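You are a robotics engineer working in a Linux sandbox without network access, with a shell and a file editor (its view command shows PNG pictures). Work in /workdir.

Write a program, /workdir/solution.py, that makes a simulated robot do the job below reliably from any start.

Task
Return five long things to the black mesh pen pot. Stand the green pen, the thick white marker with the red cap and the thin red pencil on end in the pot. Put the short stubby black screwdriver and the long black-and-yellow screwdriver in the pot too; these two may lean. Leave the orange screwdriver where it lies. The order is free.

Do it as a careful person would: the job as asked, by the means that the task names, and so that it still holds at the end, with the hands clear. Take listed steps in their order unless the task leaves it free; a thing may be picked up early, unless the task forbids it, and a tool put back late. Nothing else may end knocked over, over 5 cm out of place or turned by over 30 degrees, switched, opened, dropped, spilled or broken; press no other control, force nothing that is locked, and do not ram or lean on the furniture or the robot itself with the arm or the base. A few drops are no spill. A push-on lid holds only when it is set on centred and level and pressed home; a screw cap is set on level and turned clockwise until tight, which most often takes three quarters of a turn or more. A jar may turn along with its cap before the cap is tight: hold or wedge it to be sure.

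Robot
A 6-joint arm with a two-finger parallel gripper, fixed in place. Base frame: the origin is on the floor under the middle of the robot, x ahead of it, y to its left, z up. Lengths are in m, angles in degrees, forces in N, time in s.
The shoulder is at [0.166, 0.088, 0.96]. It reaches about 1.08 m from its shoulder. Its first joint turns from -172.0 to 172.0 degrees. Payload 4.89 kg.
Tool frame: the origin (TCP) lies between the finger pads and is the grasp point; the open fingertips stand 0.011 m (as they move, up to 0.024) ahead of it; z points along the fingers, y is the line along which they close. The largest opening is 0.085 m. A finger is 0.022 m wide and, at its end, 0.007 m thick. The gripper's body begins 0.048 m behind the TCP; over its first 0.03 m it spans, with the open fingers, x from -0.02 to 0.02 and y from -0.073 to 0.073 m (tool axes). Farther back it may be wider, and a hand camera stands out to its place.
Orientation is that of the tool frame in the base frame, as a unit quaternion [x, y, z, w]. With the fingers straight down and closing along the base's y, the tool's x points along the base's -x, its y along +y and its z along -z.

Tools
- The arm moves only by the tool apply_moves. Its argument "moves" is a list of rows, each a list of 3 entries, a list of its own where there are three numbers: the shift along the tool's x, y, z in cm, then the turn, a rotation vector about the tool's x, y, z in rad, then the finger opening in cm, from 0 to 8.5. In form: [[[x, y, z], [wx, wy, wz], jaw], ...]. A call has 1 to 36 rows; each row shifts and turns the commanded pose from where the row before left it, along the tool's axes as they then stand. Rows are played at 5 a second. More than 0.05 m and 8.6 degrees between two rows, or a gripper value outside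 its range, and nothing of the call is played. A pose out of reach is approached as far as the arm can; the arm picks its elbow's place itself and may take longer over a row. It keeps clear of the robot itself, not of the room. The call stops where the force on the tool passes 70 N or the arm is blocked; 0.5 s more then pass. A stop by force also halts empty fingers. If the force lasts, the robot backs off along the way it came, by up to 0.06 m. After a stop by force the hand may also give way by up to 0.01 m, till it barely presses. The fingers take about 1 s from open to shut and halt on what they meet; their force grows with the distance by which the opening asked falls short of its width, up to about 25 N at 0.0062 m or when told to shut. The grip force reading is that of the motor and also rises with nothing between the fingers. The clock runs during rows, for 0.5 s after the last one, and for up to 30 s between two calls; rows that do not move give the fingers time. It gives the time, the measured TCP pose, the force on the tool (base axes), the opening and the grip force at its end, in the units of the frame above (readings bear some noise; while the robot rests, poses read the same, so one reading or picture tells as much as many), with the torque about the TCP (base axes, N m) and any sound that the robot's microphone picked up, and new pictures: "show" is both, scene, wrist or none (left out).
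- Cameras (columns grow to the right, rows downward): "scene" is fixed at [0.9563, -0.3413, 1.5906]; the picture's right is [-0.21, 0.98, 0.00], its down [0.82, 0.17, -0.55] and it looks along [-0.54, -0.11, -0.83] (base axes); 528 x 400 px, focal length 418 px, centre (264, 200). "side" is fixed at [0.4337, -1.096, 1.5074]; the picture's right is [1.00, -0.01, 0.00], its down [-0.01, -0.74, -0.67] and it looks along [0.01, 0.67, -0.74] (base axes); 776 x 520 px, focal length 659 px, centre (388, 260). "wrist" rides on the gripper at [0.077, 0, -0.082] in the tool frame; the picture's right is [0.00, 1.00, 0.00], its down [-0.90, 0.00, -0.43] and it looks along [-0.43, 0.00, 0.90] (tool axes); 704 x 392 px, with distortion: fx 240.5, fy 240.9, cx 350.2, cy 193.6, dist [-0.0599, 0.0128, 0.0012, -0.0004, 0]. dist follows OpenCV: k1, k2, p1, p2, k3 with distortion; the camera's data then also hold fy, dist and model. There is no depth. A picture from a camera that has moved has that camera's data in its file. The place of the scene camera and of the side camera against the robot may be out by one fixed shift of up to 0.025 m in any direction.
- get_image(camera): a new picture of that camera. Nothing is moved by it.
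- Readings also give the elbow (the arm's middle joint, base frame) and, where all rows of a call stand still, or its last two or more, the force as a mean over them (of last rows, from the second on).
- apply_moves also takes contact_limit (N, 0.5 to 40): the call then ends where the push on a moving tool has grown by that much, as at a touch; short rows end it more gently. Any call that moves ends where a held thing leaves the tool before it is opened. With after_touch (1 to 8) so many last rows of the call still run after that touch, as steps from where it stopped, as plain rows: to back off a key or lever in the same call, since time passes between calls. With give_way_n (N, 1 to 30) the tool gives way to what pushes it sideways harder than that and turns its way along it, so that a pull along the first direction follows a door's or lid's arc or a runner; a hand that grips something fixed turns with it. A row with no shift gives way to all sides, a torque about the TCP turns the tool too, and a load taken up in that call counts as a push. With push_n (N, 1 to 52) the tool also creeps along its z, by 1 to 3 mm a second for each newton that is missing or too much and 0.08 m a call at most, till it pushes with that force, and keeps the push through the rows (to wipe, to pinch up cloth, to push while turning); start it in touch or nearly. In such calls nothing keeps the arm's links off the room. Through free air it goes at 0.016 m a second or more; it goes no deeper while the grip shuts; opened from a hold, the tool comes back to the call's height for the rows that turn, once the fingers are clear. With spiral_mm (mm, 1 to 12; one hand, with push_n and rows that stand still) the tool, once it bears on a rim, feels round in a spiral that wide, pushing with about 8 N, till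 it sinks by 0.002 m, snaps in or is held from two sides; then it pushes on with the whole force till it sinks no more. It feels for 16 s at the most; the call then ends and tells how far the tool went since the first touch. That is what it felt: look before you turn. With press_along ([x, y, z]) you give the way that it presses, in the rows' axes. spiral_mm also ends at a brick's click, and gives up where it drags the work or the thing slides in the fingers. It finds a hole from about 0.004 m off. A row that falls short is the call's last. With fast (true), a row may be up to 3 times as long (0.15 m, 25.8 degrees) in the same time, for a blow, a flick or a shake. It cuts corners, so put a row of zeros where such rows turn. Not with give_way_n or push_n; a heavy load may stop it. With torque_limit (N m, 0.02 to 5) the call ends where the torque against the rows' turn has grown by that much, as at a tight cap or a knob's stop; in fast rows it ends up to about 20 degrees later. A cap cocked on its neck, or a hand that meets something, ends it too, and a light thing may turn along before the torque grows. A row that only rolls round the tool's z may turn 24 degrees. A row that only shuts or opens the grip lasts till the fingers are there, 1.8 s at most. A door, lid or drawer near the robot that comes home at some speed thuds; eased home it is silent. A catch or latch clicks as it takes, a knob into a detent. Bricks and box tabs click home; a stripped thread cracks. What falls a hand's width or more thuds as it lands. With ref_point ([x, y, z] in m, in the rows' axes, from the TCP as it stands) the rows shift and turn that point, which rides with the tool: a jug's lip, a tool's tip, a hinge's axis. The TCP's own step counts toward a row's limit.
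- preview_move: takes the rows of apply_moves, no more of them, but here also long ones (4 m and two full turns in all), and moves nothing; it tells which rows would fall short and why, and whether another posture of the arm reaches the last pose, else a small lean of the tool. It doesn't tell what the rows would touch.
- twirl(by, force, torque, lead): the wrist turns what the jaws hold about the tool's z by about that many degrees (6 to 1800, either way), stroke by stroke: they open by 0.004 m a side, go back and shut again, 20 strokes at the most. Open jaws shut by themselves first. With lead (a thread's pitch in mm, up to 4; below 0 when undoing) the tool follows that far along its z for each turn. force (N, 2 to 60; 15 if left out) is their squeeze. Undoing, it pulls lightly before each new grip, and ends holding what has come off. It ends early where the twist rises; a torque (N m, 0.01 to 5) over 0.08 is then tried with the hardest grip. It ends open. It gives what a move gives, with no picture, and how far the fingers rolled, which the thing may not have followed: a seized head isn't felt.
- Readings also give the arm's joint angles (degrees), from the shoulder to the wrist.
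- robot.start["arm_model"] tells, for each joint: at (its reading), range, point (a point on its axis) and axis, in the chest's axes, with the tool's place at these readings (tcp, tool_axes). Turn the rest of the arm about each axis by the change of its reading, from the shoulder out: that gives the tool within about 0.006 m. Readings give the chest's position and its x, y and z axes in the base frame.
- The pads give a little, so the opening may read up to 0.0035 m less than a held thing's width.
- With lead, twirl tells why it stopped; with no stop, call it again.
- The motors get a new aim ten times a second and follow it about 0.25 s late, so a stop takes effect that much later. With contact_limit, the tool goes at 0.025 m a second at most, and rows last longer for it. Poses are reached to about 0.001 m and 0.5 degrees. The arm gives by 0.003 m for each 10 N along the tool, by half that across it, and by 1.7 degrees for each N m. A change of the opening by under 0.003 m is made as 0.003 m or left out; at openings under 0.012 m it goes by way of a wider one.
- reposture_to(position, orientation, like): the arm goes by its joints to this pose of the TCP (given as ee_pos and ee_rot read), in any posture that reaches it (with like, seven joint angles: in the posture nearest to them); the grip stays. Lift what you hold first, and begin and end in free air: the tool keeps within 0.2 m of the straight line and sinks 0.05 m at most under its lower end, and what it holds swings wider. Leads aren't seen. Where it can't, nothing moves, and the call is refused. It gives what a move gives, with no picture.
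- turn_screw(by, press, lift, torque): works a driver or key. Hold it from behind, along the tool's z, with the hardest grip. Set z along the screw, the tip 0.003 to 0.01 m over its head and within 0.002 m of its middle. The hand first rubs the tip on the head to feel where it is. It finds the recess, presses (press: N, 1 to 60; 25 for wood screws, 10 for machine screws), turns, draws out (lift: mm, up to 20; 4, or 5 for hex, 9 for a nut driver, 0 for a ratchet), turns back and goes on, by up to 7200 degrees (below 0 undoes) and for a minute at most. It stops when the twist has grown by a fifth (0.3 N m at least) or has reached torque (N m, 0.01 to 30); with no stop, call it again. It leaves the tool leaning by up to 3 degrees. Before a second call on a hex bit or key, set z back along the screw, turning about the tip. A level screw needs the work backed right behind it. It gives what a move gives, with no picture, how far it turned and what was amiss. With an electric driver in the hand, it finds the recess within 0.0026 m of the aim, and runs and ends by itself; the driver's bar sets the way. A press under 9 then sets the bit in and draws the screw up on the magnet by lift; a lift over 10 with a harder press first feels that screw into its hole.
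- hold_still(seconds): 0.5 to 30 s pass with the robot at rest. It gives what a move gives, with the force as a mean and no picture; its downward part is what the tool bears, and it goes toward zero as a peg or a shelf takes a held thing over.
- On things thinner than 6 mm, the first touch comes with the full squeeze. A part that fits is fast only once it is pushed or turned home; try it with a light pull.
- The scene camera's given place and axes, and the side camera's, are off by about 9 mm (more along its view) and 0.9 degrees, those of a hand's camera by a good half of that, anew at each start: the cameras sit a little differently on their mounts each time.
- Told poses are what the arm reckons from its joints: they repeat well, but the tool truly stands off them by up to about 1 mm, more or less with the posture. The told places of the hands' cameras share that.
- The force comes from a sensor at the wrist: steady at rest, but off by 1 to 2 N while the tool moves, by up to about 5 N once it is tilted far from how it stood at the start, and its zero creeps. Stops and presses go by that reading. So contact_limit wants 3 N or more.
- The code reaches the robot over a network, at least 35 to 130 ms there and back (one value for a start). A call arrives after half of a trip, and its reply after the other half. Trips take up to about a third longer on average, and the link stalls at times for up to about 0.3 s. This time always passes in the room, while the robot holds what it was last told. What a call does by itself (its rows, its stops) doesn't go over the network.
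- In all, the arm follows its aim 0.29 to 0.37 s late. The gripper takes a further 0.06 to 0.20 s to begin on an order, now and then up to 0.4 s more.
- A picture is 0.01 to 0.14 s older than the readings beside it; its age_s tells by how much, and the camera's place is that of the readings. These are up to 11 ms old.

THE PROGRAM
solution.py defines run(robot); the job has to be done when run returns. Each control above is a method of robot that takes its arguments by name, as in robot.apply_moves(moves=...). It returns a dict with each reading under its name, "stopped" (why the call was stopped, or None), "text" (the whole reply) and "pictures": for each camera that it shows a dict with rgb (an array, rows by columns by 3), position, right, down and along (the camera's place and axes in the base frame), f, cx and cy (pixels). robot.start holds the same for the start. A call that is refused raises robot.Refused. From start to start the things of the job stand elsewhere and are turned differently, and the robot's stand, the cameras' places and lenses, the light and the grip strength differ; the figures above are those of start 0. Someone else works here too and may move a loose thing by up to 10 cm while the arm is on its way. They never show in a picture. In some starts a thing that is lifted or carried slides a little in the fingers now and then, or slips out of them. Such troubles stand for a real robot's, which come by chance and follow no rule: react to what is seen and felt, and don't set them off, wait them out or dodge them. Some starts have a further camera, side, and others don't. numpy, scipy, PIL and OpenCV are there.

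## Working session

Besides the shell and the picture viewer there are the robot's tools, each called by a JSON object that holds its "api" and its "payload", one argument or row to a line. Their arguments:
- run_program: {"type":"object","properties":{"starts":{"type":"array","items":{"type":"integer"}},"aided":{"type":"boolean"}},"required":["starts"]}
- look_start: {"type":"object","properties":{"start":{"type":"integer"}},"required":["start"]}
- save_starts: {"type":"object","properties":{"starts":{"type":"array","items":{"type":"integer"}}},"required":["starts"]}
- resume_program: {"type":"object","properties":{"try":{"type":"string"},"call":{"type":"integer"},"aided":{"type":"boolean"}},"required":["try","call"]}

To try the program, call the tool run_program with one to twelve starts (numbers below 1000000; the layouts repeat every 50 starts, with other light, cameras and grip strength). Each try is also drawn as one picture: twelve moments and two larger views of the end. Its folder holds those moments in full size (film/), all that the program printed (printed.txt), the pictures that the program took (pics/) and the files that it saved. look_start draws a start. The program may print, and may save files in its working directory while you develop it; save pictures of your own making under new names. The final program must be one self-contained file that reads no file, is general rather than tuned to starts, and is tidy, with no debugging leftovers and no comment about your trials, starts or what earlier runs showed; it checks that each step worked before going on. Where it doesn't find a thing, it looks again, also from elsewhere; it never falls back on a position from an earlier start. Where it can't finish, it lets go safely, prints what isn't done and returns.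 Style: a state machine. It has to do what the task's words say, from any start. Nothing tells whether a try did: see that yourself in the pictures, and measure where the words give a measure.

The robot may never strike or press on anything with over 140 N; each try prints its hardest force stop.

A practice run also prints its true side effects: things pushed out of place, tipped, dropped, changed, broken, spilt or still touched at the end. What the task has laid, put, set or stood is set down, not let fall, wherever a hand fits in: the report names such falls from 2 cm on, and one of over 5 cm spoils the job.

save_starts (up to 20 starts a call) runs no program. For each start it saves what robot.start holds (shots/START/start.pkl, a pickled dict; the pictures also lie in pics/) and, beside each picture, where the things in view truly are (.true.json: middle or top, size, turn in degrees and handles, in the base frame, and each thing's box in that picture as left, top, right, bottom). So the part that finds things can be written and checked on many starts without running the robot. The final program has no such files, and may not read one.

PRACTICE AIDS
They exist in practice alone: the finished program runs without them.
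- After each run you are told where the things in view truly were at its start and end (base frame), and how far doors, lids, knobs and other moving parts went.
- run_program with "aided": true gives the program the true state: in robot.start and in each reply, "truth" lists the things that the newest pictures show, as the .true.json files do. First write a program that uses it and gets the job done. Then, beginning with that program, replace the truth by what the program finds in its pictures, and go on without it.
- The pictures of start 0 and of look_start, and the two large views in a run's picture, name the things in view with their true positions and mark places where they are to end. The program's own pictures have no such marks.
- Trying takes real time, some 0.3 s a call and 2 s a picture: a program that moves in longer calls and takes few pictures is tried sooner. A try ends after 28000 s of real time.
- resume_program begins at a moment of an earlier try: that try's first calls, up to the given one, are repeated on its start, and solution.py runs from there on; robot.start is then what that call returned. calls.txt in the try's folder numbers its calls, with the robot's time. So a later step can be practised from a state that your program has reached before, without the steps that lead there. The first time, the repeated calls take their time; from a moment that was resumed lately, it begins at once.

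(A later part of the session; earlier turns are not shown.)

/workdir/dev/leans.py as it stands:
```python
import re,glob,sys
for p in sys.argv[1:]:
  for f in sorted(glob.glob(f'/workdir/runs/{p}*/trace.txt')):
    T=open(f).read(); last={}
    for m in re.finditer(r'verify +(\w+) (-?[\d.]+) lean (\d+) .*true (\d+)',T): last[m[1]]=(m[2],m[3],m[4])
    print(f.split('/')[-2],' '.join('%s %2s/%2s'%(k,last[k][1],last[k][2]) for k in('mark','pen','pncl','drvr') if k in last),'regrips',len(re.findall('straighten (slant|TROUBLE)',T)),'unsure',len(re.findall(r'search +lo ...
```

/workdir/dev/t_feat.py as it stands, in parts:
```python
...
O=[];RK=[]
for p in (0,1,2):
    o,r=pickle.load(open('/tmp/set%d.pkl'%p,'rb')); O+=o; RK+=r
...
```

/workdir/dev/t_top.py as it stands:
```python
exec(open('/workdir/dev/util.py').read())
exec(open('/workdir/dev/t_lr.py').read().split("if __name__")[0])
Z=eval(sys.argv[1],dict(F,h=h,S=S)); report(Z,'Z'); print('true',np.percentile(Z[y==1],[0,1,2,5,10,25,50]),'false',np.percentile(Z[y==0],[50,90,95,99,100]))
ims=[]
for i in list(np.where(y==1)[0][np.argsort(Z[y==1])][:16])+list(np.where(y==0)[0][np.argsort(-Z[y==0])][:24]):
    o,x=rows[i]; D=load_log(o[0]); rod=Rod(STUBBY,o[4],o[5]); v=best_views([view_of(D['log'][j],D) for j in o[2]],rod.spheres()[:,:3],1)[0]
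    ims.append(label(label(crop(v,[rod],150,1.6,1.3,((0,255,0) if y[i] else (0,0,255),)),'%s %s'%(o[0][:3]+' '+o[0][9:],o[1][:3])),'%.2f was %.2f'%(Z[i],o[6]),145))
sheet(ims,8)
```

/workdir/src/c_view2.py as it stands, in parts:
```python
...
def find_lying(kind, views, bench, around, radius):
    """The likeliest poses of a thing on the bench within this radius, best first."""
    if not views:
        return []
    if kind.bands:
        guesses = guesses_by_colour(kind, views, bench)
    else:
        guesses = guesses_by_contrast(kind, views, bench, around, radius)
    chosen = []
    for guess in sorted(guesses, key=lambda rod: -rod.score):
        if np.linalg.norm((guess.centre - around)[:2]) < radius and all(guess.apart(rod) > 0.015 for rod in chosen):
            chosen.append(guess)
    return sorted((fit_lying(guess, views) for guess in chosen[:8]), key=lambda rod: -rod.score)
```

{"api": "run_program", "payload": {
  "starts": [150,151,152,153,154,155,156,157,158,159],
  "aided": true
}}

```text
start 150: the program ran to its end; ended at 403 s after 201 calls; force stops 0; side effects: none; picture: runs/035_start150/film.png
truly, at the start (base frame, m): pen middle [0.711, -0.509, 0.755], turned 96.0 degrees; pen pot middle [0.484, -0.654, 0.799], turned 58.0 degrees; marker pen middle [0.728, -0.41, 0.759], turned 4.0 degrees; pencil middle [0.613, -0.593, 0.754], turned 117.0 degrees; stubby screwdriver middle [0.417, -0.391, 0.766], turned 125.0 degrees; flat screwdriver middle [0.335, -0.665, 0.765], turned -100.0 degrees
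truly, at the end (base frame, m): pen middle [0.468, -0.639, 0.824], turned 145.0 degrees; pen pot middle [0.488, -0.656, 0.799], turned 59.0 degrees; marker pen middle [0.472, -0.67, 0.821], turned -60.0 degrees; pencil middle [0.507, -0.632, 0.839], turned 54.0 degrees; stubby screwdriver middle [0.5, -0.667, 0.801], turned 130.0 degrees; flat screwdriver middle [0.484, -0.616, 0.857], turned -82.0 degrees; parts scale middle [0.19, -0.77, 0.759], turned 180.0 degrees; parts scale tare button middle [0.135, -0.684, 0.769], slid to -0.0 (shut 0.0, open 0.002); blue backup stick middle [0.637, -0.825, 0.754], turned -70.0 degrees; cross screwdriver middle [0.388, -0.985, 0.765], turned -94.0 degrees; pliers middle [0.25, -0.952, 0.758], turned 168.0 degrees; orange rescue stick middle [0.627, -0.872, 0.754], turned -105.0 degrees; memory card middle [0.698, -0.728, 0.751], turned -140.0 degrees; memory card middle [0.704, -0.778, 0.751], turned 162.0 degrees
truly, parts that move: right Ctrl key slides from 0 (shut) to 2 (open) mm: -0 at the start, -0 to -0 on the way, -0 at the end; right Shift key slides from 0 (shut) to 2 (open) mm: -0 at the start, -0 to -0 on the way, -0 at the end; Alt Gr key slides from 0 (shut) to 2 (open) mm: -0 at the start, -0 to -0 on the way, -0 at the end; Slash key slides from 0 (shut) to 2 (open) mm: -0 at the start, -0 to -0 on the way, -0 at the end; right arrow key slides from 0 (shut) to 2 (open) mm: -0 at the start, -0 to -0 on the way, -0 at the end; down arrow key slides from 0 (shut) to 2 (open) mm: -0 at the start, -0 to -0 on the way, -0 at the end; left arrow key slides from 0 (shut) to 2 (open) mm: -0 at the start, -0 to -0 on the way, -0 at the end; up arrow key slides from 0 (shut) to 2 (open) mm: -0 at the start, -0 to -0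 on the way, -0 at the end

start 151: the program ran to its end; ended at 347 s after 171 calls; force stops 0; side effects: none; picture: runs/035_start151/film.png
truly, at the start (base frame, m): pen middle [0.59, -0.389, 0.755], turned -112.0 degrees; pen pot middle [0.295, -0.73, 0.799], turned -68.0 degrees; marker pen middle [0.714, -0.385, 0.759], turned 81.0 degrees; pencil middle [0.454, -0.322, 0.754], turned 2.0 degrees; stubby screwdriver middle [0.313, -0.421, 0.766], turned -103.0 degrees; flat screwdriver middle [0.3, -0.574, 0.765], turned 163.0 degrees
truly, at the end (base frame, m): pen middle [0.273, -0.714, 0.824], turned 165.0 degrees; pen pot middle [0.295, -0.731, 0.799], turned -68.0 degrees; marker pen middle [0.274, -0.736, 0.821], turned -76.0 degrees; pencil middle [0.318, -0.71, 0.839], turned 38.0 degrees; stubby screwdriver middle [0.303, -0.744, 0.801], turned 117.0 degrees; flat screwdriver middle [0.295, -0.692, 0.858], turned -108.0 degrees; blue backup stick middle [0.537, -0.775, 0.754], turned -70.0 degrees; orange rescue stick middle [0.527, -0.822, 0.754], turned -105.0 degrees; cross screwdriver middle [0.288, -0.935, 0.765], turned -94.0 degrees; memory card middle [0.598, -0.678, 0.751], turned -140.0 degrees; memory card middle [0.604, -0.728, 0.751], turned 162.0 degrees; red power slider middle [0.4, -0.99, 0.783], slid to 0.011 (shut 0.0, open 0.011); spare drive middle [0.6, -0.788, 0.751], turned -156.0 degrees; network switch middle [0.45, -0.973, 0.765], turned 180.0 degrees; brass spacer middle [0.593, -0.847, 0.753], turned -75.0 degrees; brass spacer middle [0.578, -0.875, 0.753], turned -118.0 degrees
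truly, parts that move: down arrow key slides from 0 (shut) to 2 (open) mm: -0 at the start, -0 to -0 on the way, -0 at the end; right arrow key slides from 0 (shut) to 2 (open) mm: -0 at the start, -0 to -0 on the way, -0 at the end; Alt Gr key slides from 0 (shut) to 2 (open) mm: -0 at the start, -0 to -0 on the way, -0 at the end; space bar slides from 0 (shut) to 2 (open) mm: -0 at the start, -0 to -0 on the way, -0 at the end; left arrow key slides from 0 (shut) to 2 (open) mm: -0 at the start, -0 to -0 on the way, -0 at the end; right Ctrl key slides from 0 (shut) to 2 (open) mm: -0 at the start, -0 to -0 on the way, -0 at the end; up arrow key slides from 0 (shut) to 2 (open) mm: -0 at the start, -0 to -0 on the way, -0 at the end; Slash key slides from 0 (shut) to 2 (open) mm: -0 at the start, -0 to -0 on the way, -0 at the end

start 152: the program ran to its end; ended at 406 s after 201 calls; force stops 0; side effects: none; picture: runs/035_start152/film.png
truly, at the start (base frame, m): pen middle [0.315, 0.669, 0.755], turned 26.0 degrees; pen pot middle [0.617, 0.39, 0.799], turned 22.0 degrees; marker pen middle [0.38, 0.585, 0.759], turned -170.0 degrees; pencil middle [0.605, 0.607, 0.754], turned -140.0 degrees; stubby screwdriver middle [0.388, 0.277, 0.766], turned 80.0 degrees; flat screwdriver middle [0.535, 0.35, 0.765], turned -90.0 degrees; parts scale tare button middle [0.584, 0.135, 0.769], slid to -0.0 (shut 0.0, open 0.002); parts scale middle [0.67, 0.19, 0.759], turned -90.0 degrees
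truly, at the end (base frame, m): pen middle [0.604, 0.371, 0.824], turned 51.0 degrees; pen pot middle [0.619, 0.394, 0.799], turned 22.0 degrees; marker pen middle [0.632, 0.379, 0.821], turned 32.0 degrees; pencil middle [0.593, 0.411, 0.84], turned 157.0 degrees; stubby screwdriver middle [0.628, 0.405, 0.801], turned -138.0 degrees; flat screwdriver middle [0.581, 0.383, 0.857], turned 6.0 degrees; parts scale middle [0.67, 0.19, 0.759], turned -90.0 degrees; parts scale tare button middle [0.584, 0.135, 0.769], slid to -0.0 (shut 0.0, open 0.002); pliers middle [0.852, 0.251, 0.758], turned -102.0 degrees; cross screwdriver middle [0.885, 0.388, 0.765], turned -4.0 degrees; nut middle [0.598, 0.002, 0.768], turned -90.0 degrees; nut middle [0.63, -0.024, 0.768], turned -65.0 degrees; steel parts dish middle [0.61, -0.02, 0.771], turned -90.0 degrees; empty tape core middle [0.95, 0.25, 0.759], turned -90.0 degrees; nut middle [0.594, -0.042, 0.768], turned -40.0 degrees; insulating tape middle [0.965, 0.315, 0.759], turned -90.0 degrees
truly, parts that move: parts scale tare button slides from 0 (shut) to 2 (open) mm: -0 at the start, -0 to -0 on the way, -0 at the end; right arrow key slides from 0 (shut) to 2 (open) mm: -0 at the start, -0 to -0 on the way, -0 at the end; down arrow key slides from 0 (shut) to 2 (open) mm: -0 at the start, -0 to -0 on the way, -0 at the end; left arrow key slides from 0 (shut) to 2 (open) mm: -0 at the start, -0 to -0 on the way, -0 at the end; up arrow key slides from 0 (shut) to 2 (open) mm: -0 at the start, -0 to -0 on the way, -0 at the end; right Ctrl key slides from 0 (shut) to 2 (open) mm: -0 at the start, -0 to -0 on the way, -0 at the end; red power slider slides from 0 (shut) to 11 (open) mm: 11 at the start, 11 to 11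 on the way, 11 at the end

start 153: the program ran to its end; ended at 374 s after 185 calls; force stops 0; side effects: none; picture: runs/035_start153/film.png
truly, at the start (base frame, m): pen middle [0.343, 0.724, 0.755], turned -77.0 degrees; pen pot middle [0.617, 0.522, 0.799], turned 160.0 degrees; marker pen middle [0.423, 0.429, 0.759], turned 18.0 degrees; pencil middle [0.382, 0.557, 0.754], turned -111.0 degrees; stubby screwdriver middle [0.647, 0.387, 0.766], turned -38.0 degrees; flat screwdriver middle [0.535, 0.35, 0.765], turned -90.0 degrees; parts scale tare button middle [0.584, 0.135, 0.769], slid to -0.0 (shut 0.0, open 0.002); parts scale middle [0.67, 0.19, 0.759], turned -90.0 degrees
truly, at the end (base frame, m): pen middle [0.611, 0.501, 0.824], turned -126.0 degrees; pen pot middle [0.62, 0.527, 0.799], turned 157.0 degrees; marker pen middle [0.64, 0.515, 0.821], turned 34.0 degrees; pencil middle [0.591, 0.539, 0.839], turned 166.0 degrees; stubby screwdriver middle [0.63, 0.54, 0.801], turned -134.0 degrees; flat screwdriver middle [0.587, 0.506, 0.852], turned 38.0 degrees; blue backup stick middle [0.725, 0.637, 0.754], turned 20.0 degrees; cross screwdriver middle [0.885, 0.388, 0.765], turned -4.0 degrees; orange rescue stick middle [0.772, 0.627, 0.754], turned -15.0 degrees; parts scale middle [0.67, 0.19, 0.759], turned -90.0 degrees; white data plug at the switch middle [0.876, 0.565, 0.765], turned -90.0 degrees; pliers middle [0.852, 0.251, 0.758], turned -102.0 degrees; memory card middle [0.628, 0.698, 0.751], turned -50.0 degrees; red power slider middle [0.94, 0.5, 0.783], slid to 0.011 (shut 0.0, open 0.011); memory card middle [0.678, 0.704, 0.751], turned -108.0 degrees; spare drive middle [0.738, 0.7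, 0.751], turned -66.0 degrees
truly, parts that move: parts scale tare button slides from 0 (shut) to 2 (open) mm: -0 at the start, -0 to -0 on the way, -0 at the end; down arrow key slides from 0 (shut) to 2 (open) mm: -0 at the start, -0 to -0 on the way, -0 at the end; right arrow key slides from 0 (shut) to 2 (open) mm: -0 at the start, -0 to -0 on the way, -0 at the end; left arrow key slides from 0 (shut) to 2 (open) mm: -0 at the start, -0 to -0 on the way, -0 at the end; right Ctrl key slides from 0 (shut) to 2 (open) mm: -0 at the start, -0 to -0 on the way, -0 at the end; up arrow key slides from 0 (shut) to 2 (open) mm: -0 at the start, -0 to -0 on the way, -0 at the end; Alt Gr key slides from 0 (shut) to 2 (open) mm: -0 at the start, -0 to -0 on the way, -0 at the end; right Shift key slides from 0 (shut) to 2 (open) mm: -0 at the start, -0 to -0 on the way, -0 at the end
carry: stopped in row 11: the held thing left the tool; the commanded pose is now the measured one

start 154: the program ran to its end; ended at 506 s after 239 calls; force stops 0; side effects: none; picture: runs/035_start154/film.png
truly, at the start (base frame, m): pen middle [0.719, -0.309, 0.755], turned 180.0 degrees; pen pot middle [0.373, -0.706, 0.799], turned 39.0 degrees; marker pen middle [0.686, -0.418, 0.759], turned 139.0 degrees; pencil middle [0.485, -0.342, 0.754], turned -25.0 degrees; stubby screwdriver middle [0.566, -0.453, 0.766], turned 104.0 degrees; flat screwdriver middle [0.3, -0.585, 0.765], turned -180.0 degrees; parts scale tare button middle [0.085, -0.634, 0.769], slid to -0.0 (shut 0.0, open 0.002); parts scale middle [0.14, -0.72, 0.759], turned 180.0 degrees; nut middle [-0.048, -0.648, 0.768], turned -180.0 degrees; steel parts dish middle [-0.07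, -0.66, 0.771], turned 180.0 degrees; nut middle [-0.074, -0.68, 0.768], turned -155.0 degrees; nut middle [-0.092, -0.644, 0.768], turned -130.0 degrees; sponge middle [-0.085, -0.8, 0.766]
truly, at the end (base frame, m): pen middle [0.348, -0.696, 0.824], turned 152.0 degrees; pen pot middle [0.374, -0.707, 0.799], turned 39.0 degrees; marker pen middle [0.351, -0.714, 0.821], turned -69.0 degrees; pencil middle [0.385, -0.679, 0.838], turned 84.0 degrees; stubby screwdriver middle [0.382, -0.721, 0.801], turned 119.0 degrees; flat screwdriver middle [0.363, -0.671, 0.858], turned -94.0 degrees; parts scale middle [0.14, -0.72, 0.759], turned 180.0 degrees; parts scale tare button middle [0.085, -0.634, 0.769], slid to -0.0 (shut 0.0, open 0.002); pliers middle [0.201, -0.902, 0.758], turned 168.0 degrees; cross screwdriver middle [0.338, -0.935, 0.765], turned -94.0 degrees; empty tape core middle [0.2, -1.0, 0.759], turned 180.0 degrees; blue backup stick middle [0.587, -0.775, 0.754], turned -70.0 degrees; insulating tape middle [0.265, -1.015, 0.759], turned 180.0 degrees; red power slider middle [0.45, -0.99, 0.783], slid to 0.011 (shut 0.0, open 0.011); orange rescue stick middle [0.577, -0.822, 0.754], turned -105.0 degrees; white data plug at the switch middle [0.515, -0.926, 0.765], turned -180.0 degrees
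truly, parts that move: parts scale tare button slides from 0 (shut) to 2 (open) mm: -0 at the start, -0 to -0 on the way, -0 at the end; right arrow key slides from 0 (shut) to 2 (open) mm: -0 at the start, -0 to -0 on the way, -0 at the end; down arrow key slides from 0 (shut) to 2 (open) mm: -0 at the start, -0 to -0 on the way, -0 at the end; left arrow key slides from 0 (shut) to 2 (open) mm: -0 at the start, -0 to -0 on the way, -0 at the end; up arrow key slides from 0 (shut) to 2 (open) mm: -0 at the start, -0 to -0 on the way, -0 at the end; right Ctrl key slides from 0 (shut) to 2 (open) mm: -0 at the start, -0 to -0 on the way, -0 at the end; right Shift key slides from 0 (shut) to 2 (open) mm: -0 at the start, -0 to -0 on the way, -0 at the end; red power slider slides from 0 (shut) to 11 (open) mm: 11 at the start, 11 to 11 on the way, 11 at the end

start 155: the program ran to its end; ended at 441 s after 215 calls; force stops 0; side effects: none; picture: runs/035_start155/film.png
truly, at the start (base frame, m): pen middle [0.835, -0.351, 0.755], turned 117.0 degrees; pen pot middle [0.343, -0.72, 0.799], turned -158.0 degrees; marker pen middle [0.713, -0.471, 0.759], turned 175.0 degrees; pencil middle [0.57, -0.355, 0.754], turned -51.0 degrees; stubby screwdriver middle [0.544, -0.61, 0.766], turned 101.0 degrees; flat screwdriver middle [0.348, -0.576, 0.765], turned -1.0 degrees; parts scale tare button middle [0.085, -0.634, 0.769], slid to -0.0 (shut 0.0, open 0.002); nut middle [-0.048, -0.648, 0.768], turned -180.0 degrees; nut middle [-0.092, -0.644, 0.768], turned -130.0 degrees; steel parts dish middle [-0.07, -0.66, 0.771], turned 180.0 degrees; nut middle [-0.074, -0.68, 0.768], turned -155.0 degrees; parts scale middle [0.14, -0.72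, 0.759], turned 180.0 degrees; sponge middle [-0.085, -0.8, 0.766]
truly, at the end (base frame, m): pen middle [0.325, -0.701, 0.824], turned 124.0 degrees; pen pot middle [0.344, -0.721, 0.799], turned -159.0 degrees; marker pen middle [0.322, -0.726, 0.821], turned -73.0 degrees; pencil middle [0.364, -0.697, 0.839], turned 63.0 degrees; stubby screwdriver middle [0.351, -0.735, 0.801], turned 116.0 degrees; flat screwdriver middle [0.337, -0.683, 0.858], turned -98.0 degrees; parts scale middle [0.14, -0.72, 0.759], turned 180.0 degrees; pliers middle [0.201, -0.902, 0.758], turned 168.0 degrees; cross screwdriver middle [0.338, -0.935, 0.765], turned -94.0 degrees; empty tape core middle [0.2, -1.0, 0.759], turned 180.0 degrees; insulating tape middle [0.265, -1.015, 0.759], turned 180.0 degrees; steel parts dish middle [-0.07, -0.66, 0.771], turned 180.0 degrees; red power slider middle [0.45, -0.99, 0.783], slid to 0.011 (shut 0.0, open 0.011); sponge middle [-0.085, -0.8, 0.766]; white data plug at the switch middle [0.515, -0.926, 0.765], turned -180.0 degrees; blue backup stick middle [0.587, -0.775, 0.754], turned -70.0 degrees
truly, parts that move: parts scale tare button slides from 0 (shut) to 2 (open) mm: -0 at the start, -0 to -0 on the way, -0 at the end; Alt Gr key slides from 0 (shut) to 2 (open) mm: -0 at the start, -0 to -0 on the way, -0 at the end; right Ctrl key slides from 0 (shut) to 2 (open) mm: -0 at the start, -0 to -0 on the way, -0 at the end; space bar slides from 0 (shut) to 2 (open) mm: -0 at the start, -0 to -0 on the way, -0 at the end; Comma key slides from 0 (shut) to 2 (open) mm: -0 at the start, -0 to -0 on the way, -0 at the end; full stop key slides from 0 (shut) to 2 (open) mm: -0 at the start, -0 to -0 on the way, -0 at the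 end; M key slides from 0 (shut) to 2 (open) mm: -0 at the start, -0 to -0 on the way, -0 at the end; Slash key slides from 0 (shut) to 2 (open) mm: -0 at the start, -0 to -0 on the way, -0 at the end
The stubby screwdriver doesn't go into the pot like this.
approach: the marker is not where it was seen

start 156: the program ran to its end; ended at 368 s after 183 calls; force stops 0; side effects: none; picture: runs/035_start156/film.png
truly, at the start (base frame, m): pen middle [0.604, -0.37, 0.755], turned 27.0 degrees; pen pot middle [0.397, -0.765, 0.799], turned 161.0 degrees; marker pen middle [0.871, -0.468, 0.759], turned 130.0 degrees; pencil middle [0.385, -0.497, 0.754], turned -152.0 degrees; stubby screwdriver middle [0.231, -0.448, 0.766], turned 112.0 degrees; flat screwdriver middle [0.35, -0.585, 0.765], turned 180.0 degrees
truly, at the end (base frame, m): pen middle [0.379, -0.744, 0.824], turned 150.0 degrees; pen pot middle [0.397, -0.766, 0.799], turned 161.0 degrees; marker pen middle [0.377, -0.767, 0.821], turned -69.0 degrees; pencil middle [0.421, -0.744, 0.839], turned 37.0 degrees; stubby screwdriver middle [0.406, -0.777, 0.801], turned 120.0 degrees; flat screwdriver middle [0.394, -0.727, 0.858], turned -100.0 degrees; parts scale middle [0.19, -0.72, 0.759], turned 180.0 degrees; pliers middle [0.25, -0.902, 0.758], turned 168.0 degrees; cross screwdriver middle [0.388, -0.935, 0.765], turned -94.0 degrees; empty tape core middle [0.25, -1.0, 0.759], turned 180.0 degrees; insulating tape middle [0.315, -1.015, 0.759], turned 180.0 degrees; red power slider middle [0.5, -0.99, 0.783], slid to 0.011 (shut 0.0, open 0.011); bolt middle [0.383, -1.151, 1.008], turned 174.0 degrees; white data plug at the switch middle [0.565, -0.926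, 0.765], turned 180.0 degrees; nut middle [0.002, -0.648, 0.768], turned 180.0 degrees; network switch middle [0.55, -0.973, 0.765], turned 180.0 degrees
truly, parts that move: left arrow key slides from 0 (shut) to 2 (open) mm: -0 at the start, -0 to -0 on the way, -0 at the end; down arrow key slides from 0 (shut) to 2 (open) mm: -0 at the start, -0 to -0 on the way, -0 at the end; right arrow key slides from 0 (shut) to 2 (open) mm: -0 at the start, -0 to -0 on the way, -0 at the end; right Ctrl key slides from 0 (shut) to 2 (open) mm: -0 at the start, -0 to -0 on the way, -0 at the end; Alt Gr key slides from 0 (shut) to 2 (open) mm: -0 at the start, -0 to -0 on the way, -0 at the end; up arrow key slides from 0 (shut) to 2 (open) mm: -0 at the start, -0 to -0 on the way, -0 at the end; Slash key slides from 0 (shut) to 2 (open) mm: -0 at the start, -0 to -0 on the way, -0 at the end; parts scale tare button slides from 0 (shut) to 2 (open) mm: -0 at the start, -0 to -0 on the way, -0 at the end

start 157: the program ran to its end; ended at 325 s after 171 calls; force stops 0; side effects: none; picture: runs/035_start157/film.png
truly, at the start (base frame, m): pen middle [0.569, -0.431, 0.755], turned -92.0 degrees; pen pot middle [0.39, -0.812, 0.799], turned -67.0 degrees; marker pen middle [0.432, -0.431, 0.759], turned -15.0 degrees; pencil middle [0.364, -0.529, 0.754], turned 159.0 degrees; stubby screwdriver middle [0.177, -0.568, 0.766], turned -22.0 degrees; flat screwdriver middle [0.278, -0.708, 0.765], turned 83.0 degrees; parts scale tare button middle [0.035, -0.684, 0.769], slid to -0.0 (shut 0.0, open 0.002)
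truly, at the end (base frame, m): pen middle [0.368, -0.796, 0.824], turned 150.0 degrees; pen pot middle [0.39, -0.812, 0.799], turned -67.0 degrees; marker pen middle [0.366, -0.816, 0.821], turned -72.0 degrees; pencil middle [0.408, -0.787, 0.839], turned 61.0 degrees; stubby screwdriver middle [0.398, -0.826, 0.801], turned 123.0 degrees; flat screwdriver middle [0.375, -0.777, 0.859], turned -79.0 degrees; blue backup stick middle [0.537, -0.825, 0.754], turned -70.0 degrees; orange rescue stick middle [0.527, -0.872, 0.754], turned -105.0 degrees; memory card middle [0.598, -0.728, 0.751], turned -140.0 degrees; memory card middle [0.604, -0.778, 0.751], turned 162.0 degrees; spare drive middle [0.6, -0.838, 0.751], turned -156.0 degrees; white data plug at the switch middle [0.465, -0.976, 0.765], turned -180.0 degrees; brass spacer middle [0.593, -0.897, 0.753], turned -75.0 degrees; brass spacer middle [0.615, -0.882, 0.753], turned -20.0 degrees; brass spacer middle [0.578, -0.925, 0.753], turned -118.0 degrees; brass spacer middle [0.612, -0.912, 0.753], turned -160.0 degrees
truly, parts that move: parts scale tare button slides from 0 (shut) to 2 (open) mm: -0 at the start, -0 to -0 on the way, -0 at the end; right arrow key slides from 0 (shut) to 2 (open) mm: -0 at the start, -0 to -0 on the way, -0 at the end; down arrow key slides from 0 (shut) to 2 (open) mm: -0 at the start, -0 to -0 on the way, -0 at the end; up arrow key slides from 0 (shut) to 2 (open) mm: -0 at the start, -0 to -0 on the way, -0 at the end; left arrow key slides from 0 (shut) to 2 (open) mm: -0 at the start, -0 to -0 on the way, -0 at the end; right Ctrl key slides from 0 (shut) to 2 (open) mm: -0 at the start, -0 to -0 on the way, -0 at the end; Alt Gr key slides from 0 (shut) to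 2 (open) mm: -0 at the start, -0 to -0 on the way, -0 at the end; red power slider slides from 0 (shut) to 11 (open) mm: 11 at the start, 11 to 11 on the way, 11 at the end

start 158: the program ran to its end; ended at 605 s after 307 calls; force stops 0; side effects: none; picture: runs/035_start158/film.png
truly, at the start (base frame, m): pen middle [0.697, -0.464, 0.755], turned 164.0 degrees; pen pot middle [0.383, -0.779, 0.799], turned 113.0 degrees; marker pen middle [0.492, -0.497, 0.759], turned -32.0 degrees; pencil middle [0.586, -0.38, 0.754], turned -80.0 degrees; stubby screwdriver middle [0.132, -0.48, 0.766], turned 145.0 degrees; flat screwdriver middle [0.329, -0.606, 0.765], turned -109.0 degrees
truly, at the end (base frame, m): pen middle [0.362, -0.766, 0.824], turned 142.0 degrees; pen pot middle [0.383, -0.78, 0.799], turned 113.0 degrees; marker pen middle [0.361, -0.789, 0.821], turned -14.0 degrees; pencil middle [0.402, -0.755, 0.839], turned 63.0 degrees; stubby screwdriver middle [0.391, -0.794, 0.801], turned 128.0 degrees; flat screwdriver middle [0.373, -0.743, 0.858], turned -83.0 degrees; blue backup stick middle [0.537, -0.775, 0.754], turned -70.0 degrees; orange rescue stick middle [0.527, -0.822, 0.754], turned -105.0 degrees; memory card middle [0.598, -0.678, 0.751], turned -140.0 degrees; memory card middle [0.604, -0.728, 0.751], turned 162.0 degrees; spare drive middle [0.6, -0.788, 0.751], turned -156.0 degrees; white data plug at the switch middle [0.465, -0.926, 0.765], turned -180.0 degrees; brass spacer middle [0.593, -0.847, 0.753], turned -75.0 degrees; brass spacer middle [0.578, -0.875, 0.753], turned -118.0 degrees; brass spacer middle [0.615, -0.832, 0.753], turned -20.0 degrees; cross screwdriver middle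 [0.288, -0.935, 0.765], turned -94.0 degrees
truly, parts that move: Alt key slides from 0 (shut) to 2 (open) mm: -0 at the start, -0 to -0 on the way, -0 at the end; Menu key slides from 0 (shut) to 2 (open) mm: -0 at the start, -0 to -0 on the way, -0 at the end; space bar slides from 0 (shut) to 2 (open) mm: -0 at the start, -0 to -0 on the way, -0 at the end; FN key slides from 0 (shut) to 2 (open) mm: -0 at the start, -0 to -0 on the way, -0 at the end; left Ctrl key slides from 0 (shut) to 2 (open) mm: -0 at the start, -0 to -0 on the way, -0 at the end; C key slides from 0 (shut) to 2 (open) mm: -0 at the start, -0 to -0 on the way, -0 at the end; X key slides from 0 (shut) to 2 (open) mm: -0 at the start, -0 to -0 on the way, -0 at the end; V key slides from 0 (shut) to 2 (open) mm: -0 at the start, -0 to -0 on the way, -0 at the end
take: stopped in row 5: the held thing left the tool; the commanded pose is now the measured one
take: stopped in row 4: the held thing left the tool; the commanded pose is now the measured one
take: the fingers missed the pen
take: stopped in row 6: the held thing left the tool; the commanded pose is now the measured one

start 159: the program ran to its end; ended at 407 s after 195 calls; force stops 0; side effects: none; picture: runs/035_start159/film.png
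truly, at the start (base frame, m): pen middle [0.388, 0.862, 0.755], turned 37.0 degrees; pen pot middle [0.661, 0.477, 0.799], turned -29.0 degrees; marker pen middle [0.412, 0.653, 0.759], turned -104.0 degrees; pencil middle [0.292, 0.461, 0.754], turned 1.0 degrees; stubby screwdriver middle [0.646, 0.606, 0.766], turned 162.0 degrees; flat screwdriver middle [0.605, 0.363, 0.765], turned -5.0 degrees
truly, at the end (base frame, m): pen middle [0.657, 0.453, 0.824], turned 80.0 degrees; pen pot middle [0.663, 0.478, 0.799], turned -29.0 degrees; marker pen middle [0.675, 0.458, 0.821], turned 32.0 degrees; pencil middle [0.634, 0.489, 0.839], turned 170.0 degrees; stubby screwdriver middle [0.674, 0.49, 0.801], turned -136.0 degrees; flat screwdriver middle [0.629, 0.457, 0.857], turned 25.0 degrees; cross screwdriver middle [0.885, 0.388, 0.765], turned -4.0 degrees; parts scale middle [0.67, 0.19, 0.759], turned -90.0 degrees; pliers middle [0.852, 0.251, 0.758], turned -102.0 degrees; parts scale tare button middle [0.584, 0.135, 0.769], slid to -0.0 (shut 0.0, open 0.002); blue backup stick middle [0.725, 0.637, 0.754], turned 20.0 degrees; orange rescue stick middle [0.772, 0.627, 0.754], turned -15.0 degrees; red power slider middle [0.94, 0.5, 0.783], slid to 0.011 (shut 0.0, open 0.011); white data plug at the switch middle [0.876, 0.565, 0.765], turned -90.0 degrees; network switch middle [0.923, 0.55, 0.765], turned -90.0 degrees; insulating tape middle [0.965, 0.315, 0.759], turned -90.0 degrees
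truly, parts that move: right Shift key slides from 0 (shut) to 2 (open) mm: -0 at the start, -0 to -0 on the way, -0 at the end; Enter key slides from 0 (shut) to 2 (open) mm: -0 at the start, -0 to -0 on the way, -0 at the end; Backslash key slides from 0 (shut) to 2 (open) mm: -0 at the start, -0 to -0 on the way, -0 at the end; Backspace key slides from 0 (shut) to 2 (open) mm: -0 at the start, -0 to -0 on the way, -0 at the end; down arrow key slides from 0 (shut) to 2 (open) mm: -0 at the start, -0 to -0 on the way, -0 at the end; left arrow key slides from 0 (shut) to 2 (open) mm: -0 at the start, -0 to -0 on the way, -0 at the end; right arrow key slides from 0 (shut) to 2 (open) mm: -0 at the start, -0 to -0 on the way, -0 at the end; right Ctrl key slides from 0 (shut) to 2 (open) mm: -0 at the start, -0 to -0 on the way, -0 at the end
```

```bash
cd /workdir && cat /tmp/s0.txt /tmp/s1.txt; sed -i 's/for p in (0,1,2):/for p in (0,1):/' dev/t_feat.py && OMP_NUM_THREADS=1 python3 dev/t_feat.py && python3 dev/t_top.py "S"
```

```text
done
done
survey 142 spot rank [11. 11. 12. 12. 12. 12. 15. 15. 18. 30. 58. 99.] guess rank [ 1.  1.  1.  2.  2.  2.  3.  5. 13. 14. 19. 99.]
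search 8 spot rank [ 1.  8. 14. 16. 21. 44. 45. 99.] guess rank [ 0.  0.  0. 10. 11. 12. 18. 99.]
single 372 spot rank [ 2.  2.  2.  2.  3.  3.  3.  4.  4.  5.  6. 99.] guess rank [ 0.  0.  0.  0.  0.  1.  1.  1.  1.  2.  3. 99.]
[('020_start54', 'survey', 58, 19, 0.629051122270063), ('017_start31', 'survey', 18, 0, 0.6529151224503889), ('021_start59', 'survey', 99, 99, 0.6254725295824373), ('033_start131', 'survey', 30, 0, 0.7335644589292257)]
Z                                                            false above true pct 0.5/1/2/5: [147, 78, 42, 8]
true [0.345 0.469 0.507 0.58  0.61  0.66  0.728] false [0.301 0.403 0.439 0.526 0.624]
```

View /workdir/dev/a.png

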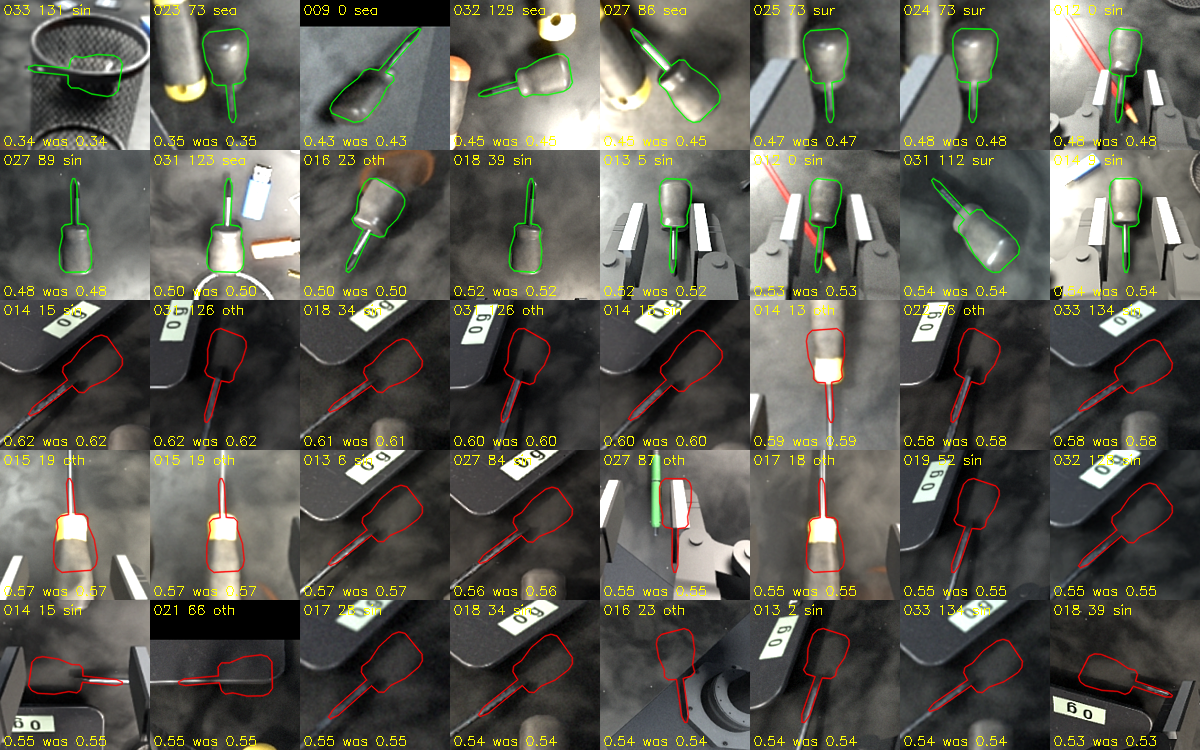

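```bash
cd /workdir && python3 dev/leans.py 035 | tail -14; grep -n -B3 -A12 "held.*put_back" runs/035_start155/trace.txt | cut -c1-130 | head -50; grep -n -B8 -A3 "missed the pen" runs/035_start158/trace.txt | cut -c1-150
```

```text
035_start150 mark  0/ 0 pen 15/11 pncl  9/ 6 drvr 14/11 regrips 0 unsure 0
035_start151 mark  1/ 0 pen 13/ 4 pncl 10/ 6 drvr 12/ 8 regrips 0 unsure 0
035_start152 mark  1/ 0 pen 12/11 pncl  9/ 6 drvr 14/11 regrips 0 unsure 0
035_start153 mark  1/ 0 pen 15/11 pncl 11/ 9 drvr 21/18 regrips 0 unsure 0
035_start154 mark  3/ 0 pen 12/ 0 pncl 14/11 drvr 14/ 2 regrips 1 unsure 0
035_start155 mark  2/ 0 pen  9/ 9 pncl 12/ 9 drvr 14/ 9 regrips 0 unsure 0
035_start156 mark  1/ 0 pen 13/ 7 pncl 10/ 6 drvr 13/ 9 regrips 0 unsure 0
035_start157 mark  1/ 0 pen 15/ 9 pncl 12/ 9 drvr 11/ 6 regrips 0 unsure 0
035_start158 mark  1/ 0 pen 12/12 pncl 11/ 9 drvr 13/ 9 regrips 0 unsure 3
035_start159 mark  2/ 0 pen  8/ 5 pncl 10/ 7 drvr 16/12 regrips 1 unsure 0
17-  46   110 take       touch dz -1.9 F [1.4, 1.5, 0.7]
18-  49   114 take     slant 35 place 27 gap 6.0
19-  51   118 carry    locate_pot ok 0.82 err [ 0. -1.]
20:  51   118 carry    held 0.65 -> put_back
21-  54   131 lay        touch z 24 F [1.6, 1.2, 1.1]
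22-  60   138 approach locate stub 0.60 [ 0.546 -0.574] err 2 1 -1 yaw -2
23-  63   144 approach locate stub 0.63 [ 0.543 -0.578] err -3 0 -1 yaw -3
24-  64   148 approach stub end -1 slant 35 potting 1 -> take
25-  66   152 take       touch dz -1.8 F [1.5, 1.0, 1.0]
26-  69   157 take     slant 35 place 27 gap 6.0
27-  71   161 carry    locate_pot ok 0.82 err [ 0. -1.]
28-  71   161 carry    held 0.55 -> insert
29-  71   161 carry    slot r 18 az 18 hand 20 -> insert
30-  74   166 insert   pot_strayed ok 0.00 err [ 0. -1.]
31-  76   174 insert     touch foot [  8. -16.  -3.] F [1.4, 1.5, 0.9]
32-  76   174 insert   -> release
64- 165   354 take       touch dz -2.5 F [1.5, 0.2, 0.9]
65- 168   358 take     TROUBLE pen Trouble('stopped in row 4: the held thing left the tool; the commanded pose is now the measured one') gap 0.0 at [ 
66- 177   370 search   locate pncl 0.84 [ 0.586 -0.379] err -1 0 -0 yaw 0
67- 177   370 search   locate pen 0.62 [ 0.681 -0.474] err 2 -2 1 yaw 1
68- 179   378 approach locate pen 0.64 [ 0.683 -0.472] err 1 -4 1 yaw 0
69- 182   382 approach locate pen 0.73 [ 0.683 -0.472] err 1 -4 1 yaw -0
70- 183   384 approach pen end -1 slant 45 potting 1 -> take
71- 185   389 take       touch dz -2.4 F [1.2, 0.6, 0.7]
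72: 187   391 take     TROUBLE pen Trouble('the fingers missed the pen') gap 0.0 at [ 0.627 -0.46   0.776]
73- 195   403 search   locate pncl 0.84 [ 0.586 -0.379] err -1 0 -0 yaw 0
74- 195   403 search   locate pen 0.72 [ 0.772 -0.475] err 3 -3 1 yaw 1
75- 197   410 approach locate pen 0.69 [ 0.774 -0.474] err 1 -5 1 yaw 0
```

```bash
cd /workdir && sed -i 's/for guess in chosen\[:8\])/for guess in chosen[:16])/' src/c_view2.py && python3 dev/lint.py && sh dev/mk.sh && cp -r src /tmp/src_036
```

```text
unused ['__init__']
1821 lines
```

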